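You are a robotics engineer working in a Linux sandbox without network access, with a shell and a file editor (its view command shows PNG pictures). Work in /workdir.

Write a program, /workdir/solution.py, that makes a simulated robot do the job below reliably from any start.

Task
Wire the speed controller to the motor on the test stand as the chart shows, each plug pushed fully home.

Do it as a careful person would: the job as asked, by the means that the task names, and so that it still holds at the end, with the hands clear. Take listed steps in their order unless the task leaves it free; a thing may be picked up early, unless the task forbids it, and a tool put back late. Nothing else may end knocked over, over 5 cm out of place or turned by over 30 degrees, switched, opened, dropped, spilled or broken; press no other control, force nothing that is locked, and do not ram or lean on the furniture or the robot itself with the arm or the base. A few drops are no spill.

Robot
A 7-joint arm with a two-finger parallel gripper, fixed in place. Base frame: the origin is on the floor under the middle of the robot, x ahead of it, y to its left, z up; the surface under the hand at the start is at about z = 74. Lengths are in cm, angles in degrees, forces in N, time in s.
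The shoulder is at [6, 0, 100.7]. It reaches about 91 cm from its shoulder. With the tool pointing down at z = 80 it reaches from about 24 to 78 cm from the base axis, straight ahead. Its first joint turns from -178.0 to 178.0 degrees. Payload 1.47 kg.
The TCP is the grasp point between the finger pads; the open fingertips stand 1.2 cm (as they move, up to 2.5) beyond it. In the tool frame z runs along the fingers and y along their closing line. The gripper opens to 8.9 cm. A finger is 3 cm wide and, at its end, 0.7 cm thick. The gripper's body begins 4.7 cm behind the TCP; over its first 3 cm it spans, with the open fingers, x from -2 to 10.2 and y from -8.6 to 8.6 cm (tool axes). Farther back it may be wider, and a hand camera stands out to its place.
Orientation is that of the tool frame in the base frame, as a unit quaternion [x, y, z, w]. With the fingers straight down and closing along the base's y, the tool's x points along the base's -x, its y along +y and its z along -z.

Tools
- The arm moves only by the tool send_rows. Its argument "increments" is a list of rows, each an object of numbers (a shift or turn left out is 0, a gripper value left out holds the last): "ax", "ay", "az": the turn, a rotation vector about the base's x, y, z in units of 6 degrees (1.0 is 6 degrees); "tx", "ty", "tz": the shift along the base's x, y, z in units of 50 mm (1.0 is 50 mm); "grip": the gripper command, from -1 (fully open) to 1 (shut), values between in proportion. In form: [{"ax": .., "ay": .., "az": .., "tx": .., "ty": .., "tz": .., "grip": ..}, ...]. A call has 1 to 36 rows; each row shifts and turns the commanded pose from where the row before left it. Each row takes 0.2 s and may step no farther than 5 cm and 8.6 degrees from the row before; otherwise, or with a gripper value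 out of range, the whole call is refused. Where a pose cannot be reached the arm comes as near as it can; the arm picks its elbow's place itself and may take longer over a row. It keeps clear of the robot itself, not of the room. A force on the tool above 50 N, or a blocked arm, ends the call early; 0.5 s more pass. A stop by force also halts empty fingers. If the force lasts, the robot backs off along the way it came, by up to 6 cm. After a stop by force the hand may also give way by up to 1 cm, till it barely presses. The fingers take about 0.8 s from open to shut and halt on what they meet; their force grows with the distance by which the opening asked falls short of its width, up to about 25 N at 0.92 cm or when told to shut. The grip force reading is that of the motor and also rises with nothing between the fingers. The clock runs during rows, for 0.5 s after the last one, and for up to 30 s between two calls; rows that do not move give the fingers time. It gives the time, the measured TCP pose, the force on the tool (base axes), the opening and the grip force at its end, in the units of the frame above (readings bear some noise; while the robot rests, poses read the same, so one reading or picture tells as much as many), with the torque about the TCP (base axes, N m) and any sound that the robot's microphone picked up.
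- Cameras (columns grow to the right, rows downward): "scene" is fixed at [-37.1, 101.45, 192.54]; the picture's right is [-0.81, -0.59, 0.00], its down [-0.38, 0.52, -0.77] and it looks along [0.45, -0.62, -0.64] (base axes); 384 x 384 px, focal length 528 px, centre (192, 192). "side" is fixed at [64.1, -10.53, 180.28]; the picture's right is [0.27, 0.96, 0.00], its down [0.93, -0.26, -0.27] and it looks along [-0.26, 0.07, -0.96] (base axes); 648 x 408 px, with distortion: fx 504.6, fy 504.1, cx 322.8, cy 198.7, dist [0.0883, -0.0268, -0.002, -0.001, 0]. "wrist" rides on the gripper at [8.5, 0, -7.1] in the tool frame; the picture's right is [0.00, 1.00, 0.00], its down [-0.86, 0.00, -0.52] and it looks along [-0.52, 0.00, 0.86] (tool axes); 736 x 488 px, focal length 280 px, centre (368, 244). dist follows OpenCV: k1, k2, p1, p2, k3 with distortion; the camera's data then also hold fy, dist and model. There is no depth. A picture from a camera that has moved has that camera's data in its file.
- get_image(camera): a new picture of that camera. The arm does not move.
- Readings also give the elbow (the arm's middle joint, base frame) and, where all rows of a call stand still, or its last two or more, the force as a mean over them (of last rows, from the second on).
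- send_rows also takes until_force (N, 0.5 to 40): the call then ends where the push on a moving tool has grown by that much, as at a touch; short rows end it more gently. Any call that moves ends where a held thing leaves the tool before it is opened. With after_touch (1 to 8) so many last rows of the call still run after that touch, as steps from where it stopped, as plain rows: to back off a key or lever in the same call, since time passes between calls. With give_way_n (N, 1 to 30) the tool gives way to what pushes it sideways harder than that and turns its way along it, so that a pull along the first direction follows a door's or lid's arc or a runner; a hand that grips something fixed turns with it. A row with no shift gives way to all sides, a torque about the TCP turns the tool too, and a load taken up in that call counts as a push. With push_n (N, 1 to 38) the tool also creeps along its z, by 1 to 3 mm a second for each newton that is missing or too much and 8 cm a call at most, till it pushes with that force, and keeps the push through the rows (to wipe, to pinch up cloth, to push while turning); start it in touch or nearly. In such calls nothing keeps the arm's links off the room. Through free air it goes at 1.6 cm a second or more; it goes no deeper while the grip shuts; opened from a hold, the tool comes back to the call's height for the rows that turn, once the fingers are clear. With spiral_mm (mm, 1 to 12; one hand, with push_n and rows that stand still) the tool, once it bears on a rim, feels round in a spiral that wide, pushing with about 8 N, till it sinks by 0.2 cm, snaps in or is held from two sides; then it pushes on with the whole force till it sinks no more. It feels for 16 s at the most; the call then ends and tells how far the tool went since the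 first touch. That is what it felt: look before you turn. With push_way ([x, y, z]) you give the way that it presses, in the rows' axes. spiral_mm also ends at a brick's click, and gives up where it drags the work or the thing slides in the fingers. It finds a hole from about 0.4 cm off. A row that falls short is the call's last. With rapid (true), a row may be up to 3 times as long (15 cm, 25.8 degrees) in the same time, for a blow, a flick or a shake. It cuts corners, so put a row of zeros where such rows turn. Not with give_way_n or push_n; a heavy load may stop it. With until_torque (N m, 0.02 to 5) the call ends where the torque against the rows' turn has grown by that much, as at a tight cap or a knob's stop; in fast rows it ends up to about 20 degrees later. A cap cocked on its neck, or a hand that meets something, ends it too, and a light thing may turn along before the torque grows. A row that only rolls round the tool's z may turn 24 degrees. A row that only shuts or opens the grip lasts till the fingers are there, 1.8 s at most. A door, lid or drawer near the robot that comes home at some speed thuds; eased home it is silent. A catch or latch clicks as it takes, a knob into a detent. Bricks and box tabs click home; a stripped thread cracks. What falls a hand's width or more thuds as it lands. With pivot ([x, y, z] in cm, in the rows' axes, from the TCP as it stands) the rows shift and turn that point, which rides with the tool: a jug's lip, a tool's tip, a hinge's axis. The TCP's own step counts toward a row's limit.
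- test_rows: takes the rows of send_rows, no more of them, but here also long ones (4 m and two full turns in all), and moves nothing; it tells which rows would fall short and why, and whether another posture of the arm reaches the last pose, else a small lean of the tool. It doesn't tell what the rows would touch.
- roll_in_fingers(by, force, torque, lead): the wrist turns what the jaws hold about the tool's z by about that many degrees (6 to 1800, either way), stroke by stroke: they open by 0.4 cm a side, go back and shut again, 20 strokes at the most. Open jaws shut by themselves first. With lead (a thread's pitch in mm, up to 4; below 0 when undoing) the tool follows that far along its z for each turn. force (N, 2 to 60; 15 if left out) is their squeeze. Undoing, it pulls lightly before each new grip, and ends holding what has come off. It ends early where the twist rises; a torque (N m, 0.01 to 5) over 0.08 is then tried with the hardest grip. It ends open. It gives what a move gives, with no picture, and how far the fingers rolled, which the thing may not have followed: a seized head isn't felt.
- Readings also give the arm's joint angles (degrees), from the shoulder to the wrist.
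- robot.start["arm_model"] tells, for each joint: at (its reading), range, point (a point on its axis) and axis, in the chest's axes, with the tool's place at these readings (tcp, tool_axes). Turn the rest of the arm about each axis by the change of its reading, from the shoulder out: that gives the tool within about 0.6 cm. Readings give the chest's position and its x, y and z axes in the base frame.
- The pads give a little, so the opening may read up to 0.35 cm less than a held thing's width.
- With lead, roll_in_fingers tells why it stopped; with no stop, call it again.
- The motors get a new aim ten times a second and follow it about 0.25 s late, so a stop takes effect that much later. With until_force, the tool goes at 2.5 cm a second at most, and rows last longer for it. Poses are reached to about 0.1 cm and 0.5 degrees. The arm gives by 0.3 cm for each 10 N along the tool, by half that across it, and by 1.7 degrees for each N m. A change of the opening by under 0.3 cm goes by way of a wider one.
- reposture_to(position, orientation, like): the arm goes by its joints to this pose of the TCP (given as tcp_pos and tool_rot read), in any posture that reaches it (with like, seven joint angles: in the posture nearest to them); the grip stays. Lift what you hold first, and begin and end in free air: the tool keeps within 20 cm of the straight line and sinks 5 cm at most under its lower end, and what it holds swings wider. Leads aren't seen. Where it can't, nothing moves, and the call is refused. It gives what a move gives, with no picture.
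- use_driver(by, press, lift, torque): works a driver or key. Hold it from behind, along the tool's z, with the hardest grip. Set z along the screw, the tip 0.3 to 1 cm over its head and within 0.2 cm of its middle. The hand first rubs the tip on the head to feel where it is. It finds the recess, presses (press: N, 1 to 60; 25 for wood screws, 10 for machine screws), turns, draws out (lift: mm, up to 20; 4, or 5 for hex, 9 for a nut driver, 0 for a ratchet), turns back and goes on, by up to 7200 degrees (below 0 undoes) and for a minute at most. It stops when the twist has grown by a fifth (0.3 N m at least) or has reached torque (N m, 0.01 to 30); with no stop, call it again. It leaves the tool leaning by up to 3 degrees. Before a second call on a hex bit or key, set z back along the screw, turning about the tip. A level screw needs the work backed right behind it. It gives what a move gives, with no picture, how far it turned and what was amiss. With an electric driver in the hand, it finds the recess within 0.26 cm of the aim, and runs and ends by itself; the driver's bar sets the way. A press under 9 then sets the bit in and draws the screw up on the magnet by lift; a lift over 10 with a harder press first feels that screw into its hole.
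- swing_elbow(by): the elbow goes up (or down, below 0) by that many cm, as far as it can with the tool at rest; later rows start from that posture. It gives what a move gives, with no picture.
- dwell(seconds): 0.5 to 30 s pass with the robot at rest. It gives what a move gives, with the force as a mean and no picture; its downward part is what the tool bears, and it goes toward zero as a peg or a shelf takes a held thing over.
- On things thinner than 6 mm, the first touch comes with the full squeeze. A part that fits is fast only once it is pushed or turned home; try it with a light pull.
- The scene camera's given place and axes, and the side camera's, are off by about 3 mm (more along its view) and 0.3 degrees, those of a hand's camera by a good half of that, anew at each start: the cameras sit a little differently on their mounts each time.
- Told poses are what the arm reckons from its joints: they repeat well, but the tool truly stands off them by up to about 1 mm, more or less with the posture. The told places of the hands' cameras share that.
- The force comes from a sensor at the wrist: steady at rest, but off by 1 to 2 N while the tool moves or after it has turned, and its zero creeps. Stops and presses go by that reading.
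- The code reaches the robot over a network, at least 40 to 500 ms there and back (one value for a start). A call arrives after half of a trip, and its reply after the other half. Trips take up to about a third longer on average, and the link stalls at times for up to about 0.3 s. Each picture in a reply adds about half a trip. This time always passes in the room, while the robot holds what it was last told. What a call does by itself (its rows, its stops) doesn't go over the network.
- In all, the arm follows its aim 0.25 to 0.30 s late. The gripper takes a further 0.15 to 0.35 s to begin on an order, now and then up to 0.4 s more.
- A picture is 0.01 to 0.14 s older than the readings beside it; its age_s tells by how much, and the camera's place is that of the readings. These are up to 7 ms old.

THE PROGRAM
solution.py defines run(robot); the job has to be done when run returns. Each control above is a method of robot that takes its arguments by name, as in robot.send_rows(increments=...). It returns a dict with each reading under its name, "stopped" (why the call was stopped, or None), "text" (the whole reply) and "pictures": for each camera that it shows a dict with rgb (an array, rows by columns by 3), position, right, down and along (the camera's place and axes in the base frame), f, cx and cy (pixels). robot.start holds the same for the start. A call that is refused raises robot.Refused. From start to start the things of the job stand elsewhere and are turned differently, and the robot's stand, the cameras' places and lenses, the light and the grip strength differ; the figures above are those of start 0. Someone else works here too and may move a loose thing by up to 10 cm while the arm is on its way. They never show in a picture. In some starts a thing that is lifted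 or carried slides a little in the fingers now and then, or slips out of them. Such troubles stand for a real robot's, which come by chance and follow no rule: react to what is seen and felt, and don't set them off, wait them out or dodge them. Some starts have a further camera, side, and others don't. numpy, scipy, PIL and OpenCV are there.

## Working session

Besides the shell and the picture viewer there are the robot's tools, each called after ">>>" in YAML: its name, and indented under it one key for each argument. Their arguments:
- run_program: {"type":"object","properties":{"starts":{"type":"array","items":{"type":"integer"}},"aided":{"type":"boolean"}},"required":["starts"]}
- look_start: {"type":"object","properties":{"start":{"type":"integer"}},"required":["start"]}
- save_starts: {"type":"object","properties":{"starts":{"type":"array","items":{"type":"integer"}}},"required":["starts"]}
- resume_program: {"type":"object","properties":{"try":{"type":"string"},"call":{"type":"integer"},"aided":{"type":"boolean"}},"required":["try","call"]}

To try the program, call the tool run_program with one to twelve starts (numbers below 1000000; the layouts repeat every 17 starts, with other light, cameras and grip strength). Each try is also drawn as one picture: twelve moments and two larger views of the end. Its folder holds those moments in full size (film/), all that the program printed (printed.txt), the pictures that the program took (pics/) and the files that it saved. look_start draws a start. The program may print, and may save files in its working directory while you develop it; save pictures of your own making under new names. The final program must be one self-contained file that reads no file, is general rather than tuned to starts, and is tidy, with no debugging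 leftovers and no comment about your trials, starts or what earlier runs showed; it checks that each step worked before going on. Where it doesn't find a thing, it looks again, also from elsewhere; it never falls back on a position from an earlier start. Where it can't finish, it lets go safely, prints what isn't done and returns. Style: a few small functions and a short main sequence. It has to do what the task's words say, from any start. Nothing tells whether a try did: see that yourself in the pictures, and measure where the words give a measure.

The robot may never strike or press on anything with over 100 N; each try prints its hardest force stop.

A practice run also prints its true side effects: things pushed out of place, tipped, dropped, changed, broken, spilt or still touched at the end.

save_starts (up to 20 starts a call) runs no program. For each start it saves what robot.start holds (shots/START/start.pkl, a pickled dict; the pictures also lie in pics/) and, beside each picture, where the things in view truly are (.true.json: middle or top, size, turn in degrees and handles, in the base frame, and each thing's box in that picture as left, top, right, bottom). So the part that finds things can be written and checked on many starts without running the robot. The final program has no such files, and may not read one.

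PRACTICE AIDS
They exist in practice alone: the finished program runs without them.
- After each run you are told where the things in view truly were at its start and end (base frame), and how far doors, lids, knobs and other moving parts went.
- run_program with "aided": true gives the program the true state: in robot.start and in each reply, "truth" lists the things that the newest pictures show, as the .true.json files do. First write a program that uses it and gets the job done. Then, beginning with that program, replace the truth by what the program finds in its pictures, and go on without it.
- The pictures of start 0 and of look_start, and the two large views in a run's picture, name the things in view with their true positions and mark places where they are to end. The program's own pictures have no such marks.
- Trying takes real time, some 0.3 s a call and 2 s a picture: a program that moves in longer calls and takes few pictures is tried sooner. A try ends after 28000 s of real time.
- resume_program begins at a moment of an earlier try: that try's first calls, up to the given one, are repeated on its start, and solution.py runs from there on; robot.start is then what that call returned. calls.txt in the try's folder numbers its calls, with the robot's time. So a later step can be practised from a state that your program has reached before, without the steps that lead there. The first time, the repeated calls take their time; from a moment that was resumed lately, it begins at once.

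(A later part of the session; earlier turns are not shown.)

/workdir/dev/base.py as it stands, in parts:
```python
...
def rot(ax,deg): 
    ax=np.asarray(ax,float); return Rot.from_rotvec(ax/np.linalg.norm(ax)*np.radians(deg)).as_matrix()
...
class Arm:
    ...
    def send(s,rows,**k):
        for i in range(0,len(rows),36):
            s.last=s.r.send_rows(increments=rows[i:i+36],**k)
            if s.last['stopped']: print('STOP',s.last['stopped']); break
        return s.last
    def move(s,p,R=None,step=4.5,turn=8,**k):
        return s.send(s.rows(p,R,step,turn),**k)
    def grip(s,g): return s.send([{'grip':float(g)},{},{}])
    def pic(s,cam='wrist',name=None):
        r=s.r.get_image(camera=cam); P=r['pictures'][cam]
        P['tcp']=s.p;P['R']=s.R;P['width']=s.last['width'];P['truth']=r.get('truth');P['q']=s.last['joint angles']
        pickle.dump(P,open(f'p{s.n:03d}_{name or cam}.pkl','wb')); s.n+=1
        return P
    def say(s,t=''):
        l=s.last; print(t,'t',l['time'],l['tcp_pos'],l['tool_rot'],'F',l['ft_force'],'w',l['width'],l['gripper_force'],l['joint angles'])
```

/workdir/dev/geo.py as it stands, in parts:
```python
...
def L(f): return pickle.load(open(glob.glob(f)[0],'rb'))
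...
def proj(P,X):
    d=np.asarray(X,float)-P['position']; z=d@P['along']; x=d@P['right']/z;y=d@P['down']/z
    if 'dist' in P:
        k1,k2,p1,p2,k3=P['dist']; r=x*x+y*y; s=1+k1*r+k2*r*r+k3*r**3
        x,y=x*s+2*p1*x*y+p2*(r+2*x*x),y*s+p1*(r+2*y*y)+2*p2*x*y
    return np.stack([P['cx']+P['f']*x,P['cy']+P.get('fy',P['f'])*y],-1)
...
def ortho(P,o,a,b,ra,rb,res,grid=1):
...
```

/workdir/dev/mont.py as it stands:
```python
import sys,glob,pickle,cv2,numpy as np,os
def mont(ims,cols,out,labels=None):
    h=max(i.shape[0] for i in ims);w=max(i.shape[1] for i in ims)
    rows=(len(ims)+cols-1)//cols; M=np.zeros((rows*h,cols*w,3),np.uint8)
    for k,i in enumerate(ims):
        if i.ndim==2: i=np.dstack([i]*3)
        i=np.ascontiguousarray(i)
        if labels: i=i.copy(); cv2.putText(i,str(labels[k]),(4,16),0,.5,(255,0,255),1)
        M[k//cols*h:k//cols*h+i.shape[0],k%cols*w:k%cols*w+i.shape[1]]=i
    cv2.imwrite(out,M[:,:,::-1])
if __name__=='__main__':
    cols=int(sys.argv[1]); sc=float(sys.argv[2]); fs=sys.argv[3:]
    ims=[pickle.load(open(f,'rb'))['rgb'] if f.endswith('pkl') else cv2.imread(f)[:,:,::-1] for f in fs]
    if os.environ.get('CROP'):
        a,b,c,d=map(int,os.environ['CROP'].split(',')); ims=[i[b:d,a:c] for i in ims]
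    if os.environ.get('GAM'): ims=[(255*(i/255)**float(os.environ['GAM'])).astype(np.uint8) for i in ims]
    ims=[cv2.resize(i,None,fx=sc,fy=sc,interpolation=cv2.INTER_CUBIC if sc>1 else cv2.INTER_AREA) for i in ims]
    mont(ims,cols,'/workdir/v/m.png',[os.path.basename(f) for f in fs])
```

View /workdir/v/m1.png

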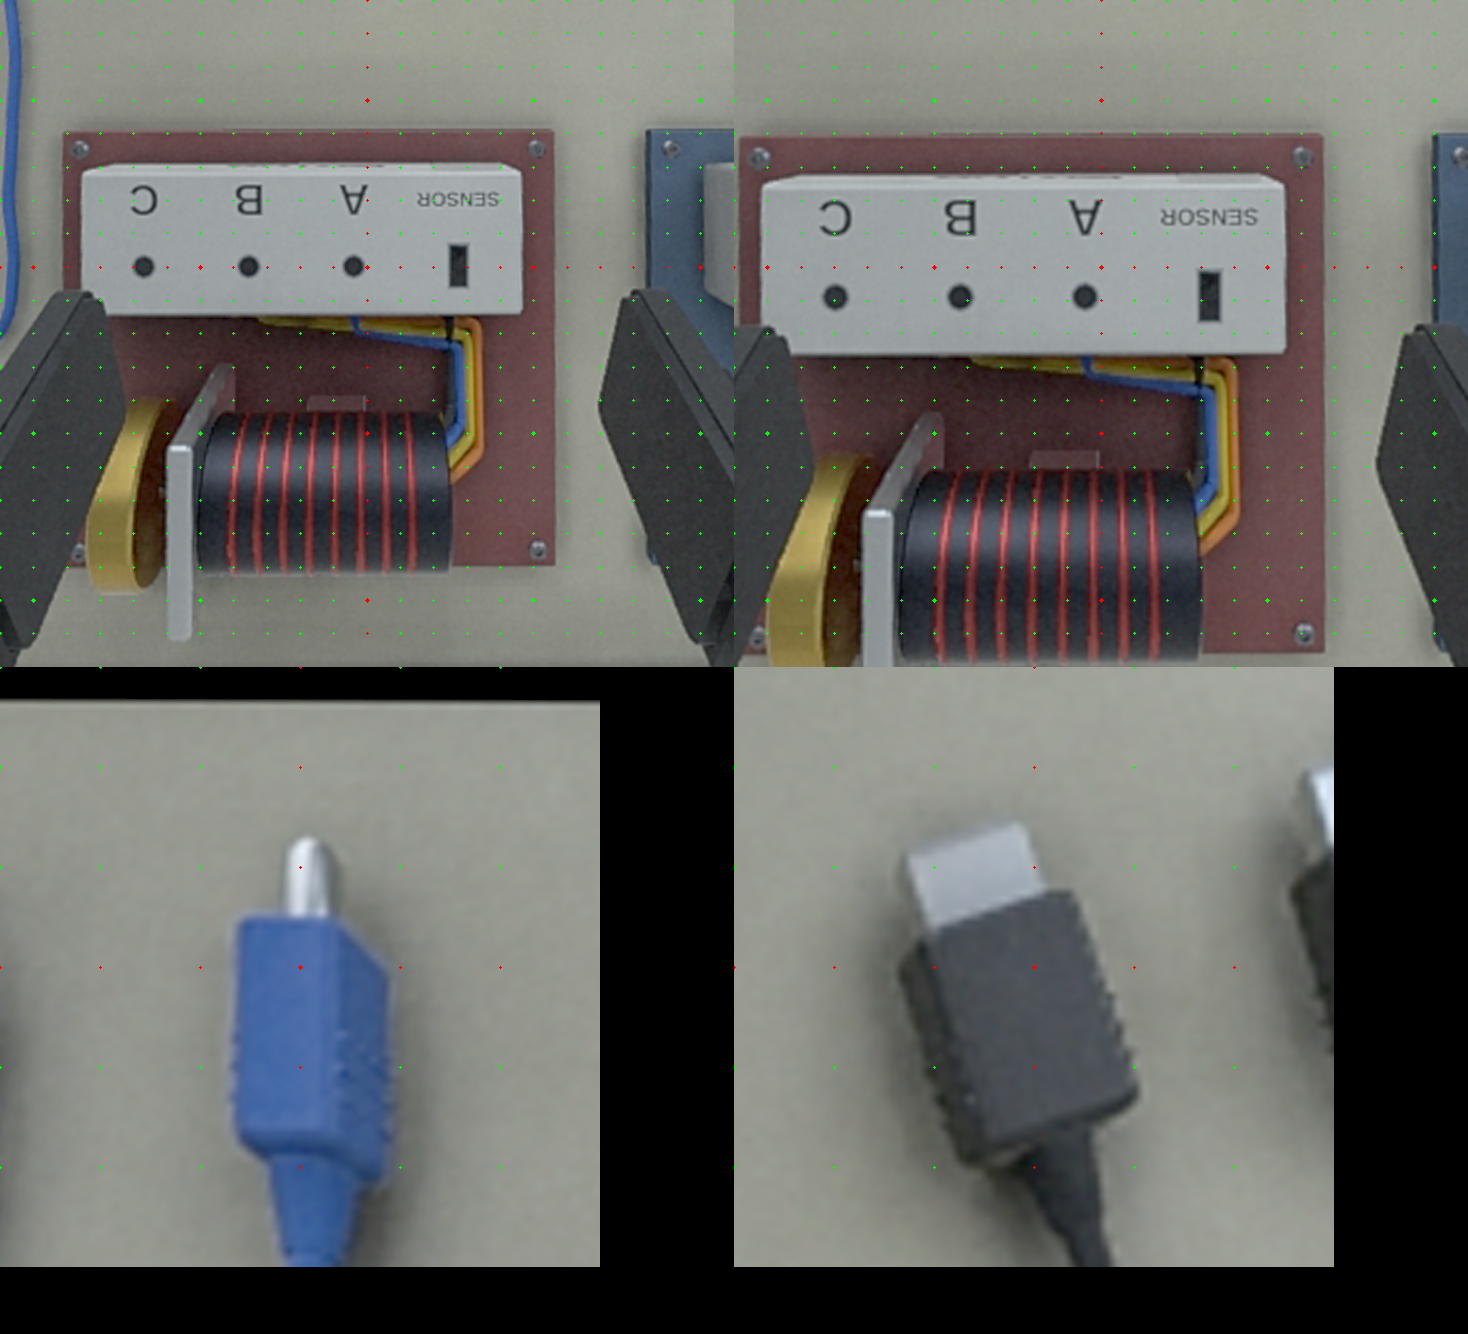

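View /workdir/v/m.png

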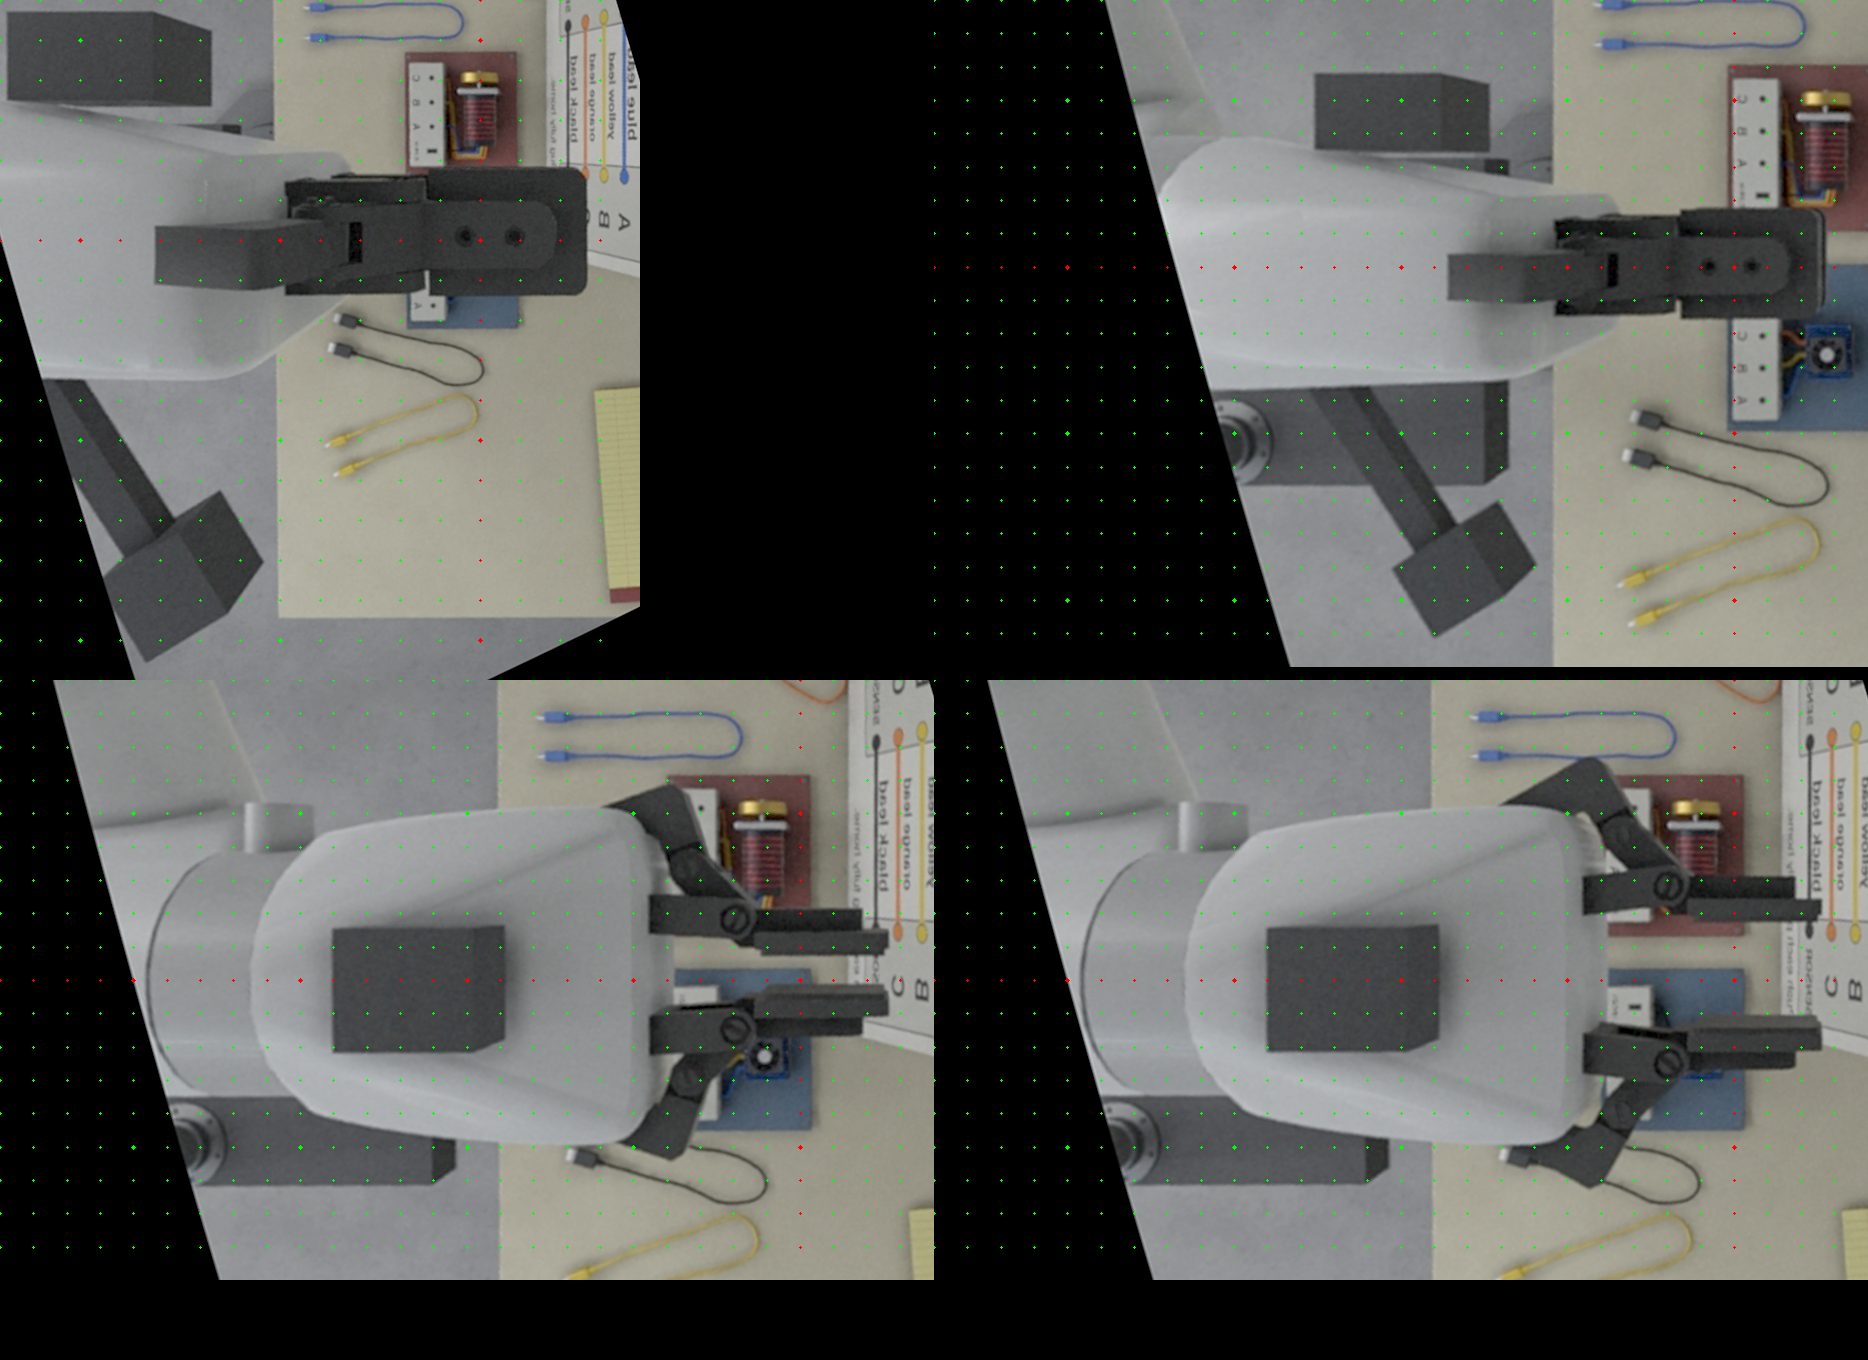

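```bash
cd /workdir; cat >> dev/base.py <<'E'
    def dwell(s,t=.5): s.last=s.r.dwell(seconds=t); return s.last
    def open(s,w): return s.grip(1-2*w/8.9)
    def fine(s,p,R=None,**k):
        s.move(p,R,**k); s.dwell(); s.move(p,R); s.dwell()
def frame(u,v,th):
    u=np.asarray(u,float);v=np.asarray(v,float);c,s=np.cos(np.radians(th)),np.sin(np.radians(th))
    z=s*u-c*v;x=c*u+s*v; return np.c_[x,np.cross(z,x),z]
E
cat > dev/e2.py <<'E'
def run(robot):
    a=Arm(robot); th=55
    def allp(): a.pic(); a.pic('side'); a.pic('scene')
    def tr():
        for t in robot.get_image(camera='wrist')['truth']:
            if 'plug' in t['name'] and np.linalg.norm(np.array(t['centre'])-a.p)<6: print('   ',t)
    u=rot(Z,-1)@-X; c=np.array([29.6,-24.8,74.55]); tip=c+1.7*u; face=c+.5*u
    R=frame(u,Z,th)
    c2=np.array([1.5,0,2.5]); c1=np.array([-1.5,0,2.5])
    p=face-.15*u-u*(u@(R@c2)); p[2]=74-(R@c1)[2]
    a.open(2.6); a.move(p+[0,0,8],R); a.say('mv'); a.dwell(); a.say('dw'); a.dwell(); a.say('dw'); a.send([{}]); a.say('zero'); a.send([{}]); a.say('zero')
    a.fine(p+[0,0,1.5],R); a.say('fine'); print(p); a.pic()
    a.move(p-[0,0,1],R,step=.1,until_force=2); a.say('touch'); a.send([{'tz':.01}]); a.say('up')
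    a.grip(1); a.say('gripped'); allp()
    T=a.R.T@(tip-a.p); print('tip in tool',T); tr()
    a.move(a.p+[0,0,8]); a.pic(); tr()
    R2=frame(-Z,-X,th); hole=np.array([45.9,-12.45,77.8])
    a.move(hole+[-8,-4,5]-R2@T,R2); a.say(); allp()
    a.fine(hole+[0,0,1]-R2@T,R2); a.say(); allp(); tr()
    a.move(a.p-[0,0,2.6],R2,step=.1,until_force=3); a.say('touch'); a.pic(); tr()
    r=a.send([{}]*10,push_n=15,spiral_mm=4,push_way=[0,0,-1]); print(r['text']); a.pic(); tr()
    a.dwell(); a.say(); print('tip',a.p+a.R@T)
    a.open(1.9); a.say(); a.pic(); tr()
    a.move(a.p-4*R2[:,2]); allp(); tr()
    a.move(a.p+[-5,0,5]); allp()
E
cat dev/base.py dev/e2.py > solution.py
```

```text
(no output)
```

>>> run_program:
  starts: [0]
  aided: true

```text
start 0: the program ran to its end; ended at 44 s after 52 calls; force stops 0; side effects: none; picture: runs/003_start0/film.png
truly, at the start (base frame, cm): motor lead middle [41.4, -27.1, 74.3]; bullet plug middle [29.6, -24.8, 74.5], turned -91.0 degrees; bullet plug middle [29.5, -29.0, 74.5], turned -91.0 degrees; motor lead middle [43.6, 29.4, 74.3]; bullet plug middle [33.1, 35.5, 74.5], turned -112.0 degrees; bullet plug middle [31.9, 31.4, 74.5], turned -112.0 degrees; motor lead middle [54.1, -36.4, 74.3]; bullet plug middle [43.2, -41.4, 74.5], turned -55.0 degrees; bullet plug middle [45.6, -44.8, 74.5], turned -55.0 degrees; sensor lead middle [44.3, 19.8, 74.3]; sensor plug middle [32.6, 18.6, 74.5], turned -74.0 degrees; sensor plug middle [33.5, 14.5, 74.5], turned -72.0 degrees
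truly, at the end (base frame, cm): motor lead middle [47.4, -21.1, 77.6]; bullet plug middle [46.0, -12.4, 77.8], turned -89.0 degrees; bullet plug middle [33.3, -27.6, 74.6], turned -67.0 degrees; motor lead middle [43.6, 29.4, 74.3]; bullet plug middle [33.1, 35.5, 74.5], turned -112.0 degrees; bullet plug middle [31.9, 31.4, 74.5], turned -112.0 degrees; motor lead middle [54.1, -36.4, 74.3]; bullet plug middle [43.2, -41.4, 74.5], turned -55.0 degrees; bullet plug middle [45.6, -44.8, 74.5], turned -55.0 degrees; sensor lead middle [44.3, 19.8, 74.3]; sensor plug middle [32.6, 18.6, 74.5], turned -74.0 degrees; sensor plug middle [33.5, 14.5, 74.5], turned -72.0 degrees; wiring chart middle [71.3, -15.7, 87.3], turned -90.0 degrees
75.1]}
    {'name': 'bullet plug', 'centre': [29.5, -29.0, 74.5], 'size': [1.1, 1.1, 3.4], 'yaw': -91.0, 'tilt': 90, 'foot_top_z': [74.0, 75.1]}
    {'name': 'bullet plug', 'centre': [29.6, -24.7, 82.5], 'size': [1.1, 1.1, 3.4], 'yaw': -91.0, 'tilt': 90, 'foot_top_z': [82.0, 83.1]}
 t 24.2 [35.69, -16.55, 87.08] [0.001, 0.953, -0.002, 0.302] F [0.4, 0.9, 0.8] w 1.07 24.9 [20.7, -90.9, -83.6, 167.7, -90.0, 57.6, -169.6]
 t 28.9 [43.7, -12.53, 83.05] [-0.004, 0.953, 0.0, 0.304] F [0.2, 0.8, 0.8] w 1.07 24.9 [47.7, -88.6, -92.9, 159.1, -110.2, 56.6, -147.9]
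    {'name': 'bullet plug', 'centre': [45.9, -12.5, 80.5], 'size': [1.1, 1.1, 3.4], 'yaw': -90.0, 'tilt': 0, 'foot_top_z': [78.8, 82.2]}
STOP stopped in row 23: the force on the tool changed by as much as was asked; the commanded pose now lies on the row's line, as far along as the tool got
touch t 34.6 [43.71, -12.47, 81.13] [0.001, 0.953, 0.002, 0.304] F [0.5, 0.6, 0.4] w 1.07 25.4 [48.1, -89.2, -97.3, 158.7, -114.8, 55.4, -146.7]
    {'name': 'bullet plug', 'centre': [45.9, -12.4, 78.6], 'size': [1.1, 1.1, 3.4], 'yaw': -90.0, 'tilt': 0, 'foot_top_z': [76.9, 80.3]}
STOP stopped in row 10: it sank and bears again, or is held from two sides; the commanded pose is now the measured one
time: 37.9
tcp_pos: [43.7, -12.42, 80.24]
tool_rot: [-0.001, 0.949, 0.002, 0.317]
ft_force: [1.0, 0.7, 0.6]
mean force: [-0.14, 0.75, 7.15]
wrist_torque: [0.01, 0.0, 0.0]
width: 1.07
gripper_force: 24.7
joint angles: [47.4, -88.9, -100.6, 158.8, -118.9, 52.8, -146.4]
elbow: [-10.01, -25.09, 100.3]
joints allow a turn about the tool's z of: [330.0, -130.0]
the tool went since the first touch: [-0.03, 0.04, -0.84]
chest position: [-0.01, -0.01, 100.71]
chest axes: [[1.0, 0.0, 0.0], [0.0, 1.0, 0.0], [0.0, 0.0, 1.0]]
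heard: snap
stopped in row 10: it sank and bears again, or is held from two sides; the commanded pose is now the measured one
    {'name': 'bullet plug', 'centre': [46.0, -12.4, 77.8], 'size': [1.1, 1.1, 3.4], 'yaw': -89.0, 'tilt': 4, 'foot_top_z': [76.0, 79.5]}
 t 39.3 [43.7, -12.42, 80.24] [-0.001, 0.949, 0.002, 0.317] F [0.4, 0.8, 0.2] w 1.07 24.8 [47.4, -89.0, -100.6, 158.8, -118.9, 52.8, -146.3]
tip [ 46.05757537 -12.3897418   76.05418299]
 t 41.1 [43.7, -12.42, 80.24] [-0.001, 0.949, 0.002, 0.317] F [-0.1, 0.2, 0.1] w 1.92 0.0 [47.4, -88.9, -100.6, 158.8, -118.9, 52.8, -146.3]
    {'name': 'bullet plug', 'centre': [46.0, -12.4, 77.8], 'size': [1.1, 1.1, 3.4], 'yaw': -89.0, 'tilt': 3, 'foot_top_z': [76.1, 79.5]}
```

```bash
cd /workdir; d=$(ls -d runs/*|tail -1); cat $d/printed.txt; GAM=.7 python3 dev/mont.py 3 .85 $d/p0*wrist.pkl; cp v/m.png v/m1.png; GAM=.7 CROP=60,80,300,300 python3 dev/mont.py 3 2.5 $d/p0*scene.pkl
```

```text
mv t 4.5 [32.18, -24.86, 84.58] [0.007, 0.887, 0.006, -0.463] F [0.3, -0.5, -0.4] w 2.59 0.0 [97.7, -58.9, -108.8, 102.4, -51.5, 122.0, -169.3]
dw t 5.5 [32.18, -24.84, 84.58] [0.006, 0.887, 0.003, -0.461] F [-0.3, -0.5, -0.4] w 2.59 0.1 [97.5, -58.8, -108.6, 102.7, -51.6, 121.8, -169.2]
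dw t 6.6 [32.18, -24.84, 84.58] [0.006, 0.887, 0.003, -0.461] F [-0.5, -0.6, -0.4] w 2.59 0.0 [97.5, -58.8, -108.6, 102.7, -51.6, 121.8, -169.2]
zero t 7.5 [32.18, -24.84, 84.58] [0.006, 0.887, 0.003, -0.461] F [-0.3, -0.7, -0.5] w 2.59 0.1 [97.5, -58.8, -108.6, 102.7, -51.6, 121.8, -169.2]
zero t 8.3 [32.18, -24.84, 84.58] [0.006, 0.887, 0.003, -0.461] F [-0.3, -0.7, -0.5] w 2.59 0.0 [97.5, -58.8, -108.6, 102.7, -51.6, 121.8, -169.2]
fine t 12.4 [32.14, -24.87, 78.18] [0.007, 0.887, 0.004, -0.461] F [-0.3, -0.8, -0.6] w 2.59 0.0 [99.6, -65.0, -113.6, 102.7, -56.6, 117.2, -167.3]
[ 32.15785513 -24.84464753  76.66266916]
STOP stopped in row 17: the force on the tool changed by as much as was asked; the commanded pose now lies on the row's line, as far along as the tool got
touch t 16.6 [32.17, -24.86, 76.67] [0.007, 0.887, 0.004, -0.461] F [0.1, 0.2, 0.4] w 2.59 0.1 [100.2, -66.6, -114.8, 102.3, -57.8, 116.2, -166.9]
up t 17.4 [32.17, -24.86, 76.68] [0.007, 0.887, 0.004, -0.461] F [-0.1, 0.4, 0.4] w 2.59 0.0 [100.2, -66.6, -114.8, 102.3, -57.8, 116.2, -166.9]
gripped t 19.2 [32.16, -24.85, 76.77] [0.007, 0.887, 0.004, -0.461] F [0.1, 0.0, -0.1] w 1.07 25.0 [100.2, -66.5, -114.7, 102.3, -57.7, 116.3, -166.9]
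tip in tool [0.63143861 0.0095809  4.76249249]
    {'name': 'bullet plug', 'centre': [29.6, -24.8, 74.6], 'size': [1.1, 1.1, 3.4], 'yaw': -91.0, 'tilt': 90, 'foot_top_z': [74.0, 75.1]}
    {'name': 'bullet plug', 'centre': [29.5, -29.0, 74.5], 'size': [1.1, 1.1, 3.4], 'yaw': -91.0, 'tilt': 90, 'foot_top_z': [74.0, 75.1]}
    {'name': 'bullet plug', 'centre': [29.6, -24.7, 82.5], 'size': [1.1, 1.1, 3.4], 'yaw': -91.0, 'tilt': 90, 'foot_top_z': [82.0, 83.1]}
 t 24.2 [35.69, -16.55, 87.08] [0.001, 0.953, -0.002, 0.302] F [0.4, 0.9, 0.8] w 1.07 24.9 [20.7, -90.9, -83.6, 167.7, -90.0, 57.6, -169.6]
 t 28.9 [43.7, -12.53, 83.05] [-0.004, 0.953, 0.0, 0.304] F [0.2, 0.8, 0.8] w 1.07 24.9 [47.7, -88.6, -92.9, 159.1, -110.2, 56.6, -147.9]
    {'name': 'bullet plug', 'centre': [45.9, -12.5, 80.5], 'size': [1.1, 1.1, 3.4], 'yaw': -90.0, 'tilt': 0, 'foot_top_z': [78.8, 82.2]}
STOP stopped in row 23: the force on the tool changed by as much as was asked; the commanded pose now lies on the row's line, as far along as the tool got
touch t 34.6 [43.71, -12.47, 81.13] [0.001, 0.953, 0.002, 0.304] F [0.5, 0.6, 0.4] w 1.07 25.4 [48.1, -89.2, -97.3, 158.7, -114.8, 55.4, -146.7]
    {'name': 'bullet plug', 'centre': [45.9, -12.4, 78.6], 'size': [1.1, 1.1, 3.4], 'yaw': -90.0, 'tilt': 0, 'foot_top_z': [76.9, 80.3]}
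STOP stopped in row 10: it sank and bears again, or is held from two sides; the commanded pose is now the measured one
time: 37.9
tcp_pos: [43.7, -12.42, 80.24]
tool_rot: [-0.001, 0.949, 0.002, 0.317]
ft_force: [1.0, 0.7, 0.6]
mean force: [-0.14, 0.75, 7.15]
wrist_torque: [0.01, 0.0, 0.0]
width: 1.07
gripper_force: 24.7
joint angles: [47.4, -88.9, -100.6, 158.8, -118.9, 52.8, -146.4]
elbow: [-10.01, -25.09, 100.3]
joints allow a turn about the tool's z of: [330.0, -130.0]
the tool went since the first touch: [-0.03, 0.04, -0.84]
chest position: [-0.01, -0.01, 100.71]
chest axes: [[1.0, 0.0, 0.0], [0.0, 1.0, 0.0], [0.0, 0.0, 1.0]]
heard: snap
stopped in row 10: it sank and bears again, or is held from two sides; the commanded pose is now the measured one
    {'name': 'bullet plug', 'centre': [46.0, -12.4, 77.8], 'size': [1.1, 1.1, 3.4], 'yaw': -89.0, 'tilt': 4, 'foot_top_z': [76.0, 79.5]}
 t 39.3 [43.7, -12.42, 80.24] [-0.001, 0.949, 0.002, 0.317] F [0.4, 0.8, 0.2] w 1.07 24.8 [47.4, -89.0, -100.6, 158.8, -118.9, 52.8, -146.3]
tip [ 46.05757537 -12.3897418   76.05418299]
 t 41.1 [43.7, -12.42, 80.24] [-0.001, 0.949, 0.002, 0.317] F [-0.1, 0.2, 0.1] w 1.92 0.0 [47.4, -88.9, -100.6, 158.8, -118.9, 52.8, -146.3]
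    {'name': 'bullet plug', 'centre': [46.0, -12.4, 77.8], 'size': [1.1, 1.1, 3.4], 'yaw': -89.0, 'tilt': 3, 'foot_top_z': [76.1, 79.5]}
```

View /workdir/v/m1.png

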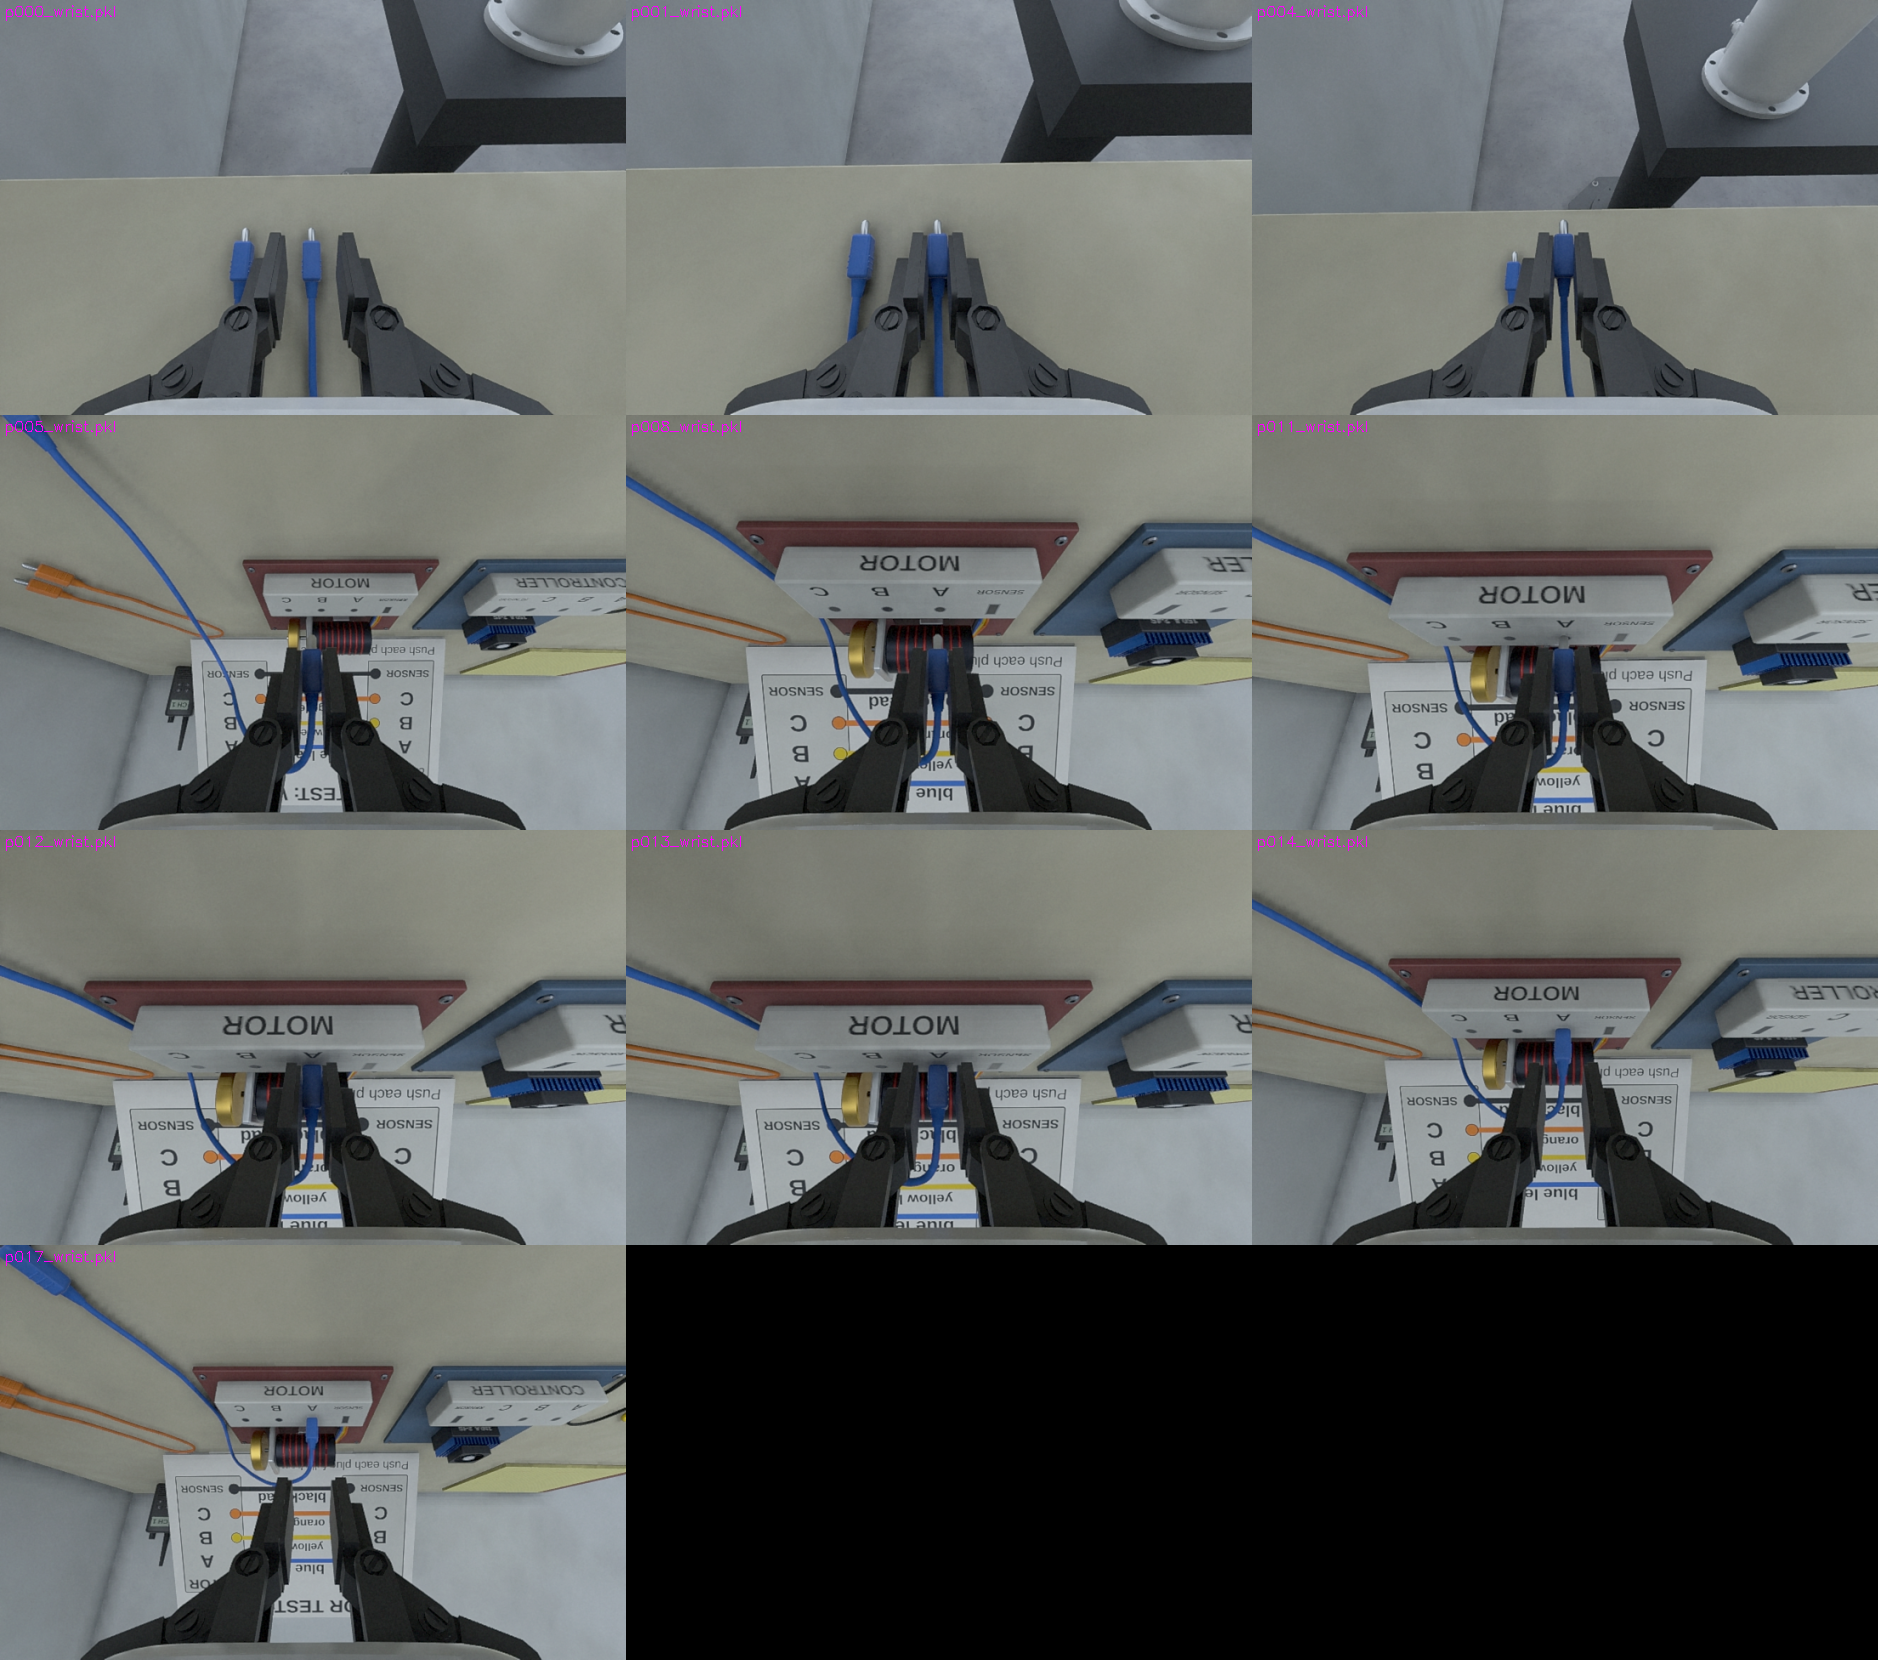

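View /workdir/v/m.png

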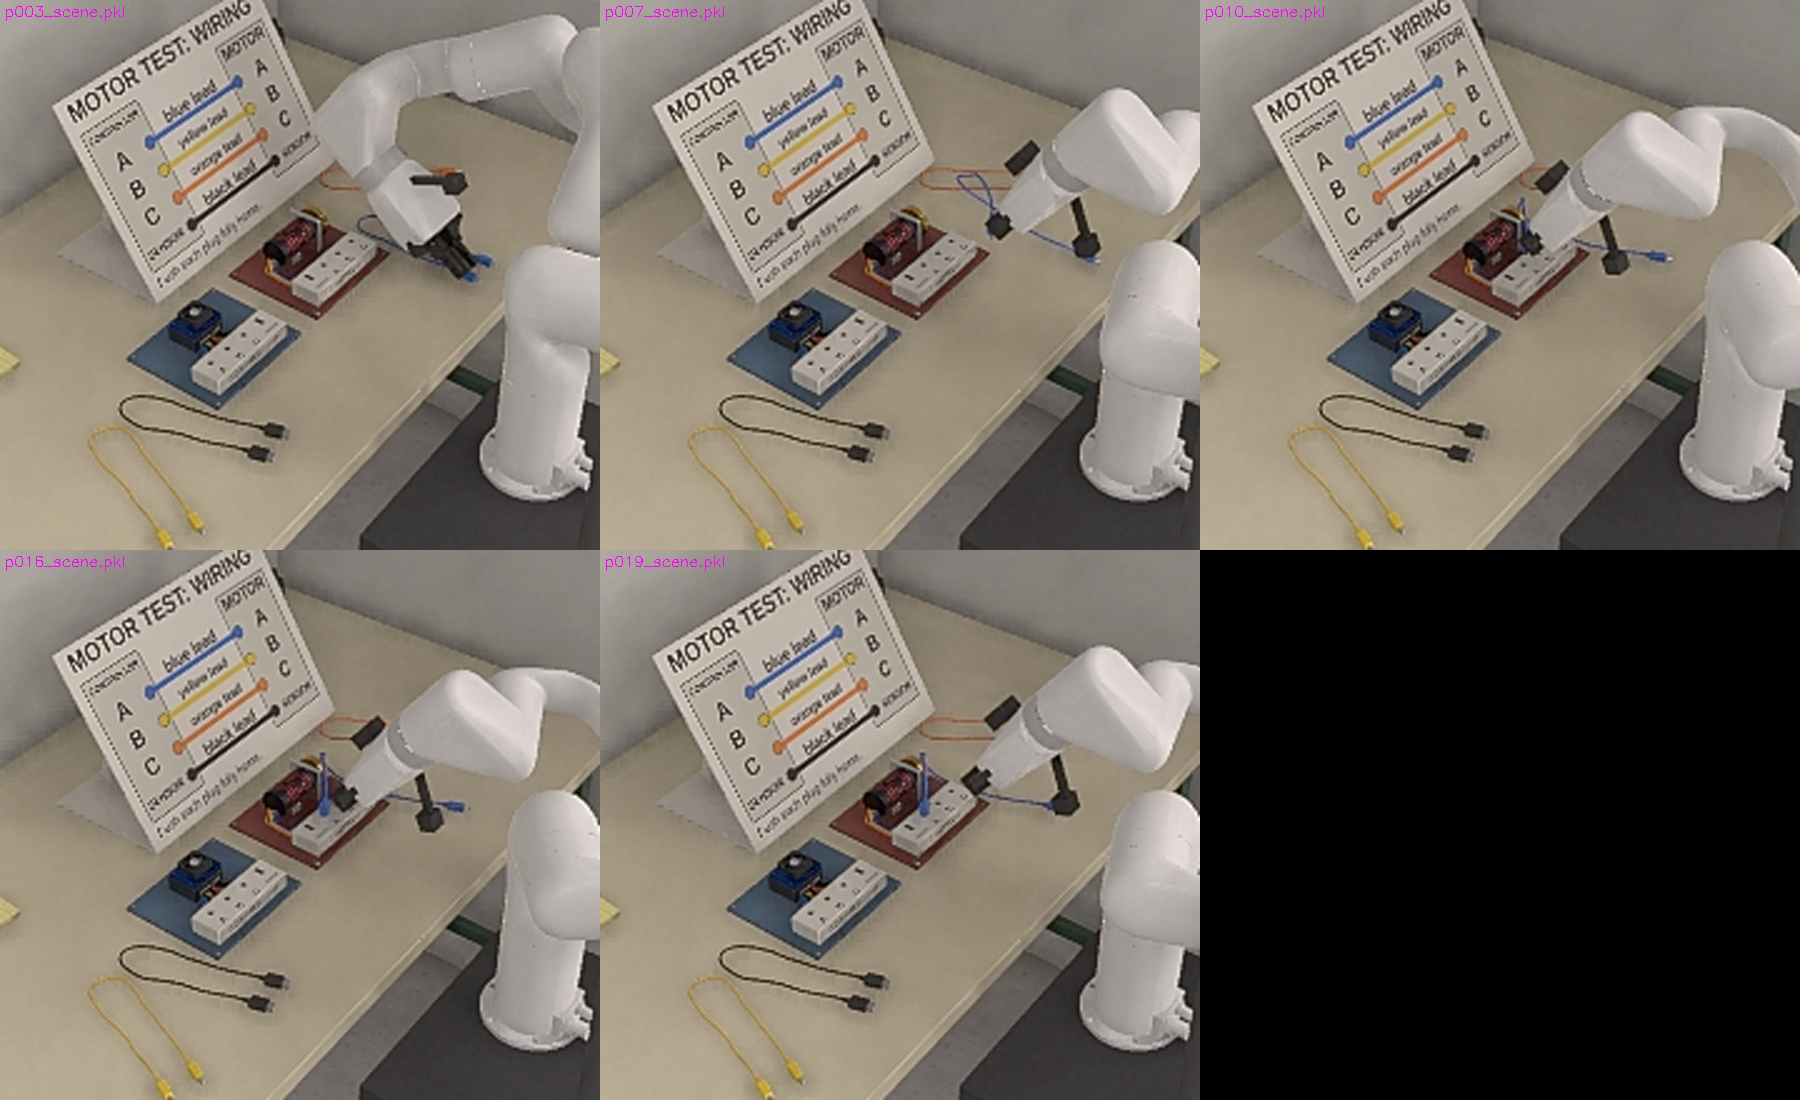

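```bash
cd /workdir; cat > /tmp/a.py <<'E'
import sys; sys.path.insert(0,'dev')
from geo import *; from mont import mont
from scipy.optimize import least_squares
from scipy.spatial.transform import Rotation as Rot
np.set_printoptions(precision=3,suppress=True,linewidth=150)
d='runs/002_start0/'
P={i:L(d+f'p{i:03d}*') for i in range(24)}
ys=[-18.85,-15.65,-12.45,-9.25,1.1,4.3,7.5,10.7]
obs=[]
for i in (0,1,2,3,5,6,7,8,10,11):
  Q=P[i]; print(i,Q['R'].T@(Q['position']-Q['tcp']),Q['R'].T@Q['along'],Q['age_s'])
  for k,y in enumerate(ys):
    c=np.array([45.9,y,77.3])
    for it in range(2):
        s,t=np.meshgrid(np.arange(-1,1.01,.02),np.arange(-.7,.71,.02))
        uv=proj(Q,c+np.dstack([s,t,0*s])).astype(np.float32)-.5
        if uv.min()<0 or uv[...,0].max()>735: break
        g=cv2.remap(Q['rgb'].mean(2).astype(np.float32),uv[...,0],uv[...,1],cv2.INTER_LINEAR)
        bg=np.median(g);lo=np.percentile(g,2); w=np.clip((bg-g)/(bg-lo)*2-.5,0,1)
        c=c+[(w*s).sum()/w.sum(),(w*t).sum()/w.sum(),0]
    else:
        if bg>80 and w[0].max()+w[-1].max()+w[:,0].max()+w[:,-1].max()==0: obs.append((i,k,proj(Q,c)))
def res(x,ff=1):
    r=[]
    for i,k,uv in obs:
        Q=dict(P[i]);A=np.c_[Q['right'],Q['down'],Q['along']]
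        Q['position']=Q['position']+A@x[:3];A=A@Rot.from_rotvec(x[3:6]*np.pi/180).as_matrix();Q['right'],Q['down'],Q['along']=A.T;Q['f']=Q['f']+x[6]*ff
        r+=list(proj(Q,[x[7+(k>3)],x[10+k],x[9]])-uv)
    return np.r_[r,x[:6]*.3,x[6]*.01]
for ff in (0,1):
  s=least_squares(res,np.r_[np.zeros(7),45.9,45.9,77.3,ys],args=(ff,));print(s.x,np.diff(s.x[10:]),np.std(s.fun))
r=s.fun[:-7].reshape(-1,2)
for i in sorted({o[0] for o in obs}): print(i,r[[o[0]==i for o in obs]].T.round(2))
ims=[]
for i in range(17):
    s=pickle.load(open(f'shots/{i}/start.pkl','rb'));Q=s['pictures']['wrist'];R=Rot.from_quat(s['tool_rot']).as_matrix()
    print(i,R.T@(Q['position']-s['tcp_pos']),R.T@Q['along'],R.T@Q['right'])
    im=ortho(s['pictures']['side'],[0,0,74],[0,1,0],[1,0,0],(-75,65),(10,90),.3,grid=0)
    for x in range(10,90,10):
        for y in range(-70,70,10): cv2.circle(im,(int((y+75)/.3),int((x-10)/.3)),1,(255,0,0) if y==0 or x==50 else (0,255,0),-1)
    ims.append(im)
mont(ims,4,'v/m.png',range(17))
E
python3 /tmp/a.py
```

```text
0 [ 8.564 -0.009 -7.013] [-0.52  -0.003  0.854] 0.033
1 [ 8.538 -0.04  -6.996] [-0.521 -0.001  0.854] 0.042
2 [ 8.474  0.025 -7.009] [-0.517  0.     0.856] 0.028
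3 [ 8.593  0.    -6.998] [-0.519 -0.001  0.854] 0.049
5 [ 8.493 -0.016 -7.002] [-0.519  0.001  0.854] 0.046
6 [ 8.568 -0.024 -7.026] [-0.52   0.002  0.854] 0.037
7 [ 8.486 -0.035 -6.96 ] [-0.518  0.     0.855] 0.023
8 [ 8.551 -0.017 -7.008] [-0.518  0.001  0.856] 0.044
10 [ 8.507 -0.049 -6.972] [-0.52  -0.     0.854] 0.041
11 [ 8.528 -0.037 -7.006] [-0.519 -0.     0.855] 0.054
[  0.031  -0.102   0.086   0.047   0.101   0.127  -0.     46.106  46.104  77.012 -18.993 -15.687 -12.386  -9.081   2.022   5.32    8.623  11.929] [ 3.305  3.301  3.305 11.103  3.298  3.303  3.306] 0.18449526074586733
[  0.03   -0.097   0.121   0.06    0.106   0.126  -0.58   46.106  46.104  77.014 -18.993 -15.687 -12.385  -9.08    2.024   5.323   8.628  11.934] [ 3.307  3.302  3.305 11.104  3.299  3.305  3.306] 0.18191132344329244
0 [[ 0.06  0.06  0.1   0.07  0.04  0.02 -0.01]
 [-0.04 -0.04 -0.05 -0.   -0.03 -0.01 -0.03]]
1 [[ 0.34  0.32  0.29  0.34  0.31  0.22  0.14]
 [-0.09 -0.11 -0.2  -0.1  -0.19 -0.12 -0.18]]
2 [[-0.43 -0.33 -0.3  -0.19 -0.11 -0.11 -0.14  0.  ]
 [-0.02 -0.02 -0.06  0.06  0.01  0.02 -0.    0.01]]
3 [[-0.07 -0.02 -0.07 -0.02 -0.1  -0.22]
 [-0.03  0.07 -0.06  0.1   0.19  0.27]]
5 [[-0.04 -0.02 -0.03 -0.02]
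 [ 0.02 -0.04 -0.04 -0.04]]
6 [[0.58 0.64 0.49 0.2  0.06]
 [0.14 0.09 0.09 0.07 0.15]]
7 [[-0.58 -0.34 -0.34 -0.14]
 [ 0.13  0.1   0.11  0.07]]
8 [[-0.27 -0.25 -0.12]
 [-0.2  -0.08  0.02]]
10 [[-0.06 -0.01 -0.09 -0.1 ]
 [ 0.13  0.05  0.13  0.18]]
11 [[ 0.18  0.12  0.06]
 [-0.19 -0.16 -0.14]]
0 [ 8.52 -0.02 -7.  ] [-0.519 -0.     0.855] [0.    1.    0.001]
1 [ 8.5    0.012 -7.   ] [-0.517  0.002  0.856] [-0.001  1.    -0.002]
2 [ 8.49  0.03 -7.02] [-0.518  0.     0.856] [ 0.  1. -0.]
3 [ 8.5   -0.001 -7.02 ] [-0.517  0.002  0.856] [ 0.003  1.    -0.   ]
4 [ 8.52  -0.016 -7.01 ] [-0.517 -0.     0.856] [0.001 1.    0.001]
5 [ 8.49  -0.045 -6.99 ] [-0.517 -0.001  0.856] [-0.     1.     0.002]
6 [ 8.5   0.   -7.01] [-0.518  0.001  0.856] [ 0.001  1.    -0.001]
7 [ 8.53 -0.01 -7.01] [-0.516  0.001  0.856] [-0.     1.    -0.001]
8 [ 8.54   0.003 -7.03 ] [-0.517  0.     0.856] [0. 1. 0.]
9 [ 8.53 -0.01 -7.03] [-0.518 -0.     0.856] [0. 1. 0.]
10 [ 8.456 -0.024 -7.037] [-0.517  0.     0.856] [-0.001  1.    -0.001]
11 [ 8.52  0.05 -7.03] [-0.518  0.002  0.855] [ 0.003  1.    -0.   ]
12 [ 8.5   0.   -7.03] [-0.518 -0.     0.856] [0.001 1.    0.001]
13 [ 8.484 -0.037 -7.043] [-0.518  0.     0.856] [0.001 1.    0.   ]
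14 [ 8.45 -0.03 -7.01] [-0.517  0.001  0.856] [ 0.002  1.    -0.   ]
15 [ 8.49 -0.04 -7.  ] [-0.516  0.002  0.856] [ 0.001  1.    -0.002]
16 [ 8.504  0.047 -7.003] [-0.517 -0.001  0.856] [-0.     1.     0.001]
```

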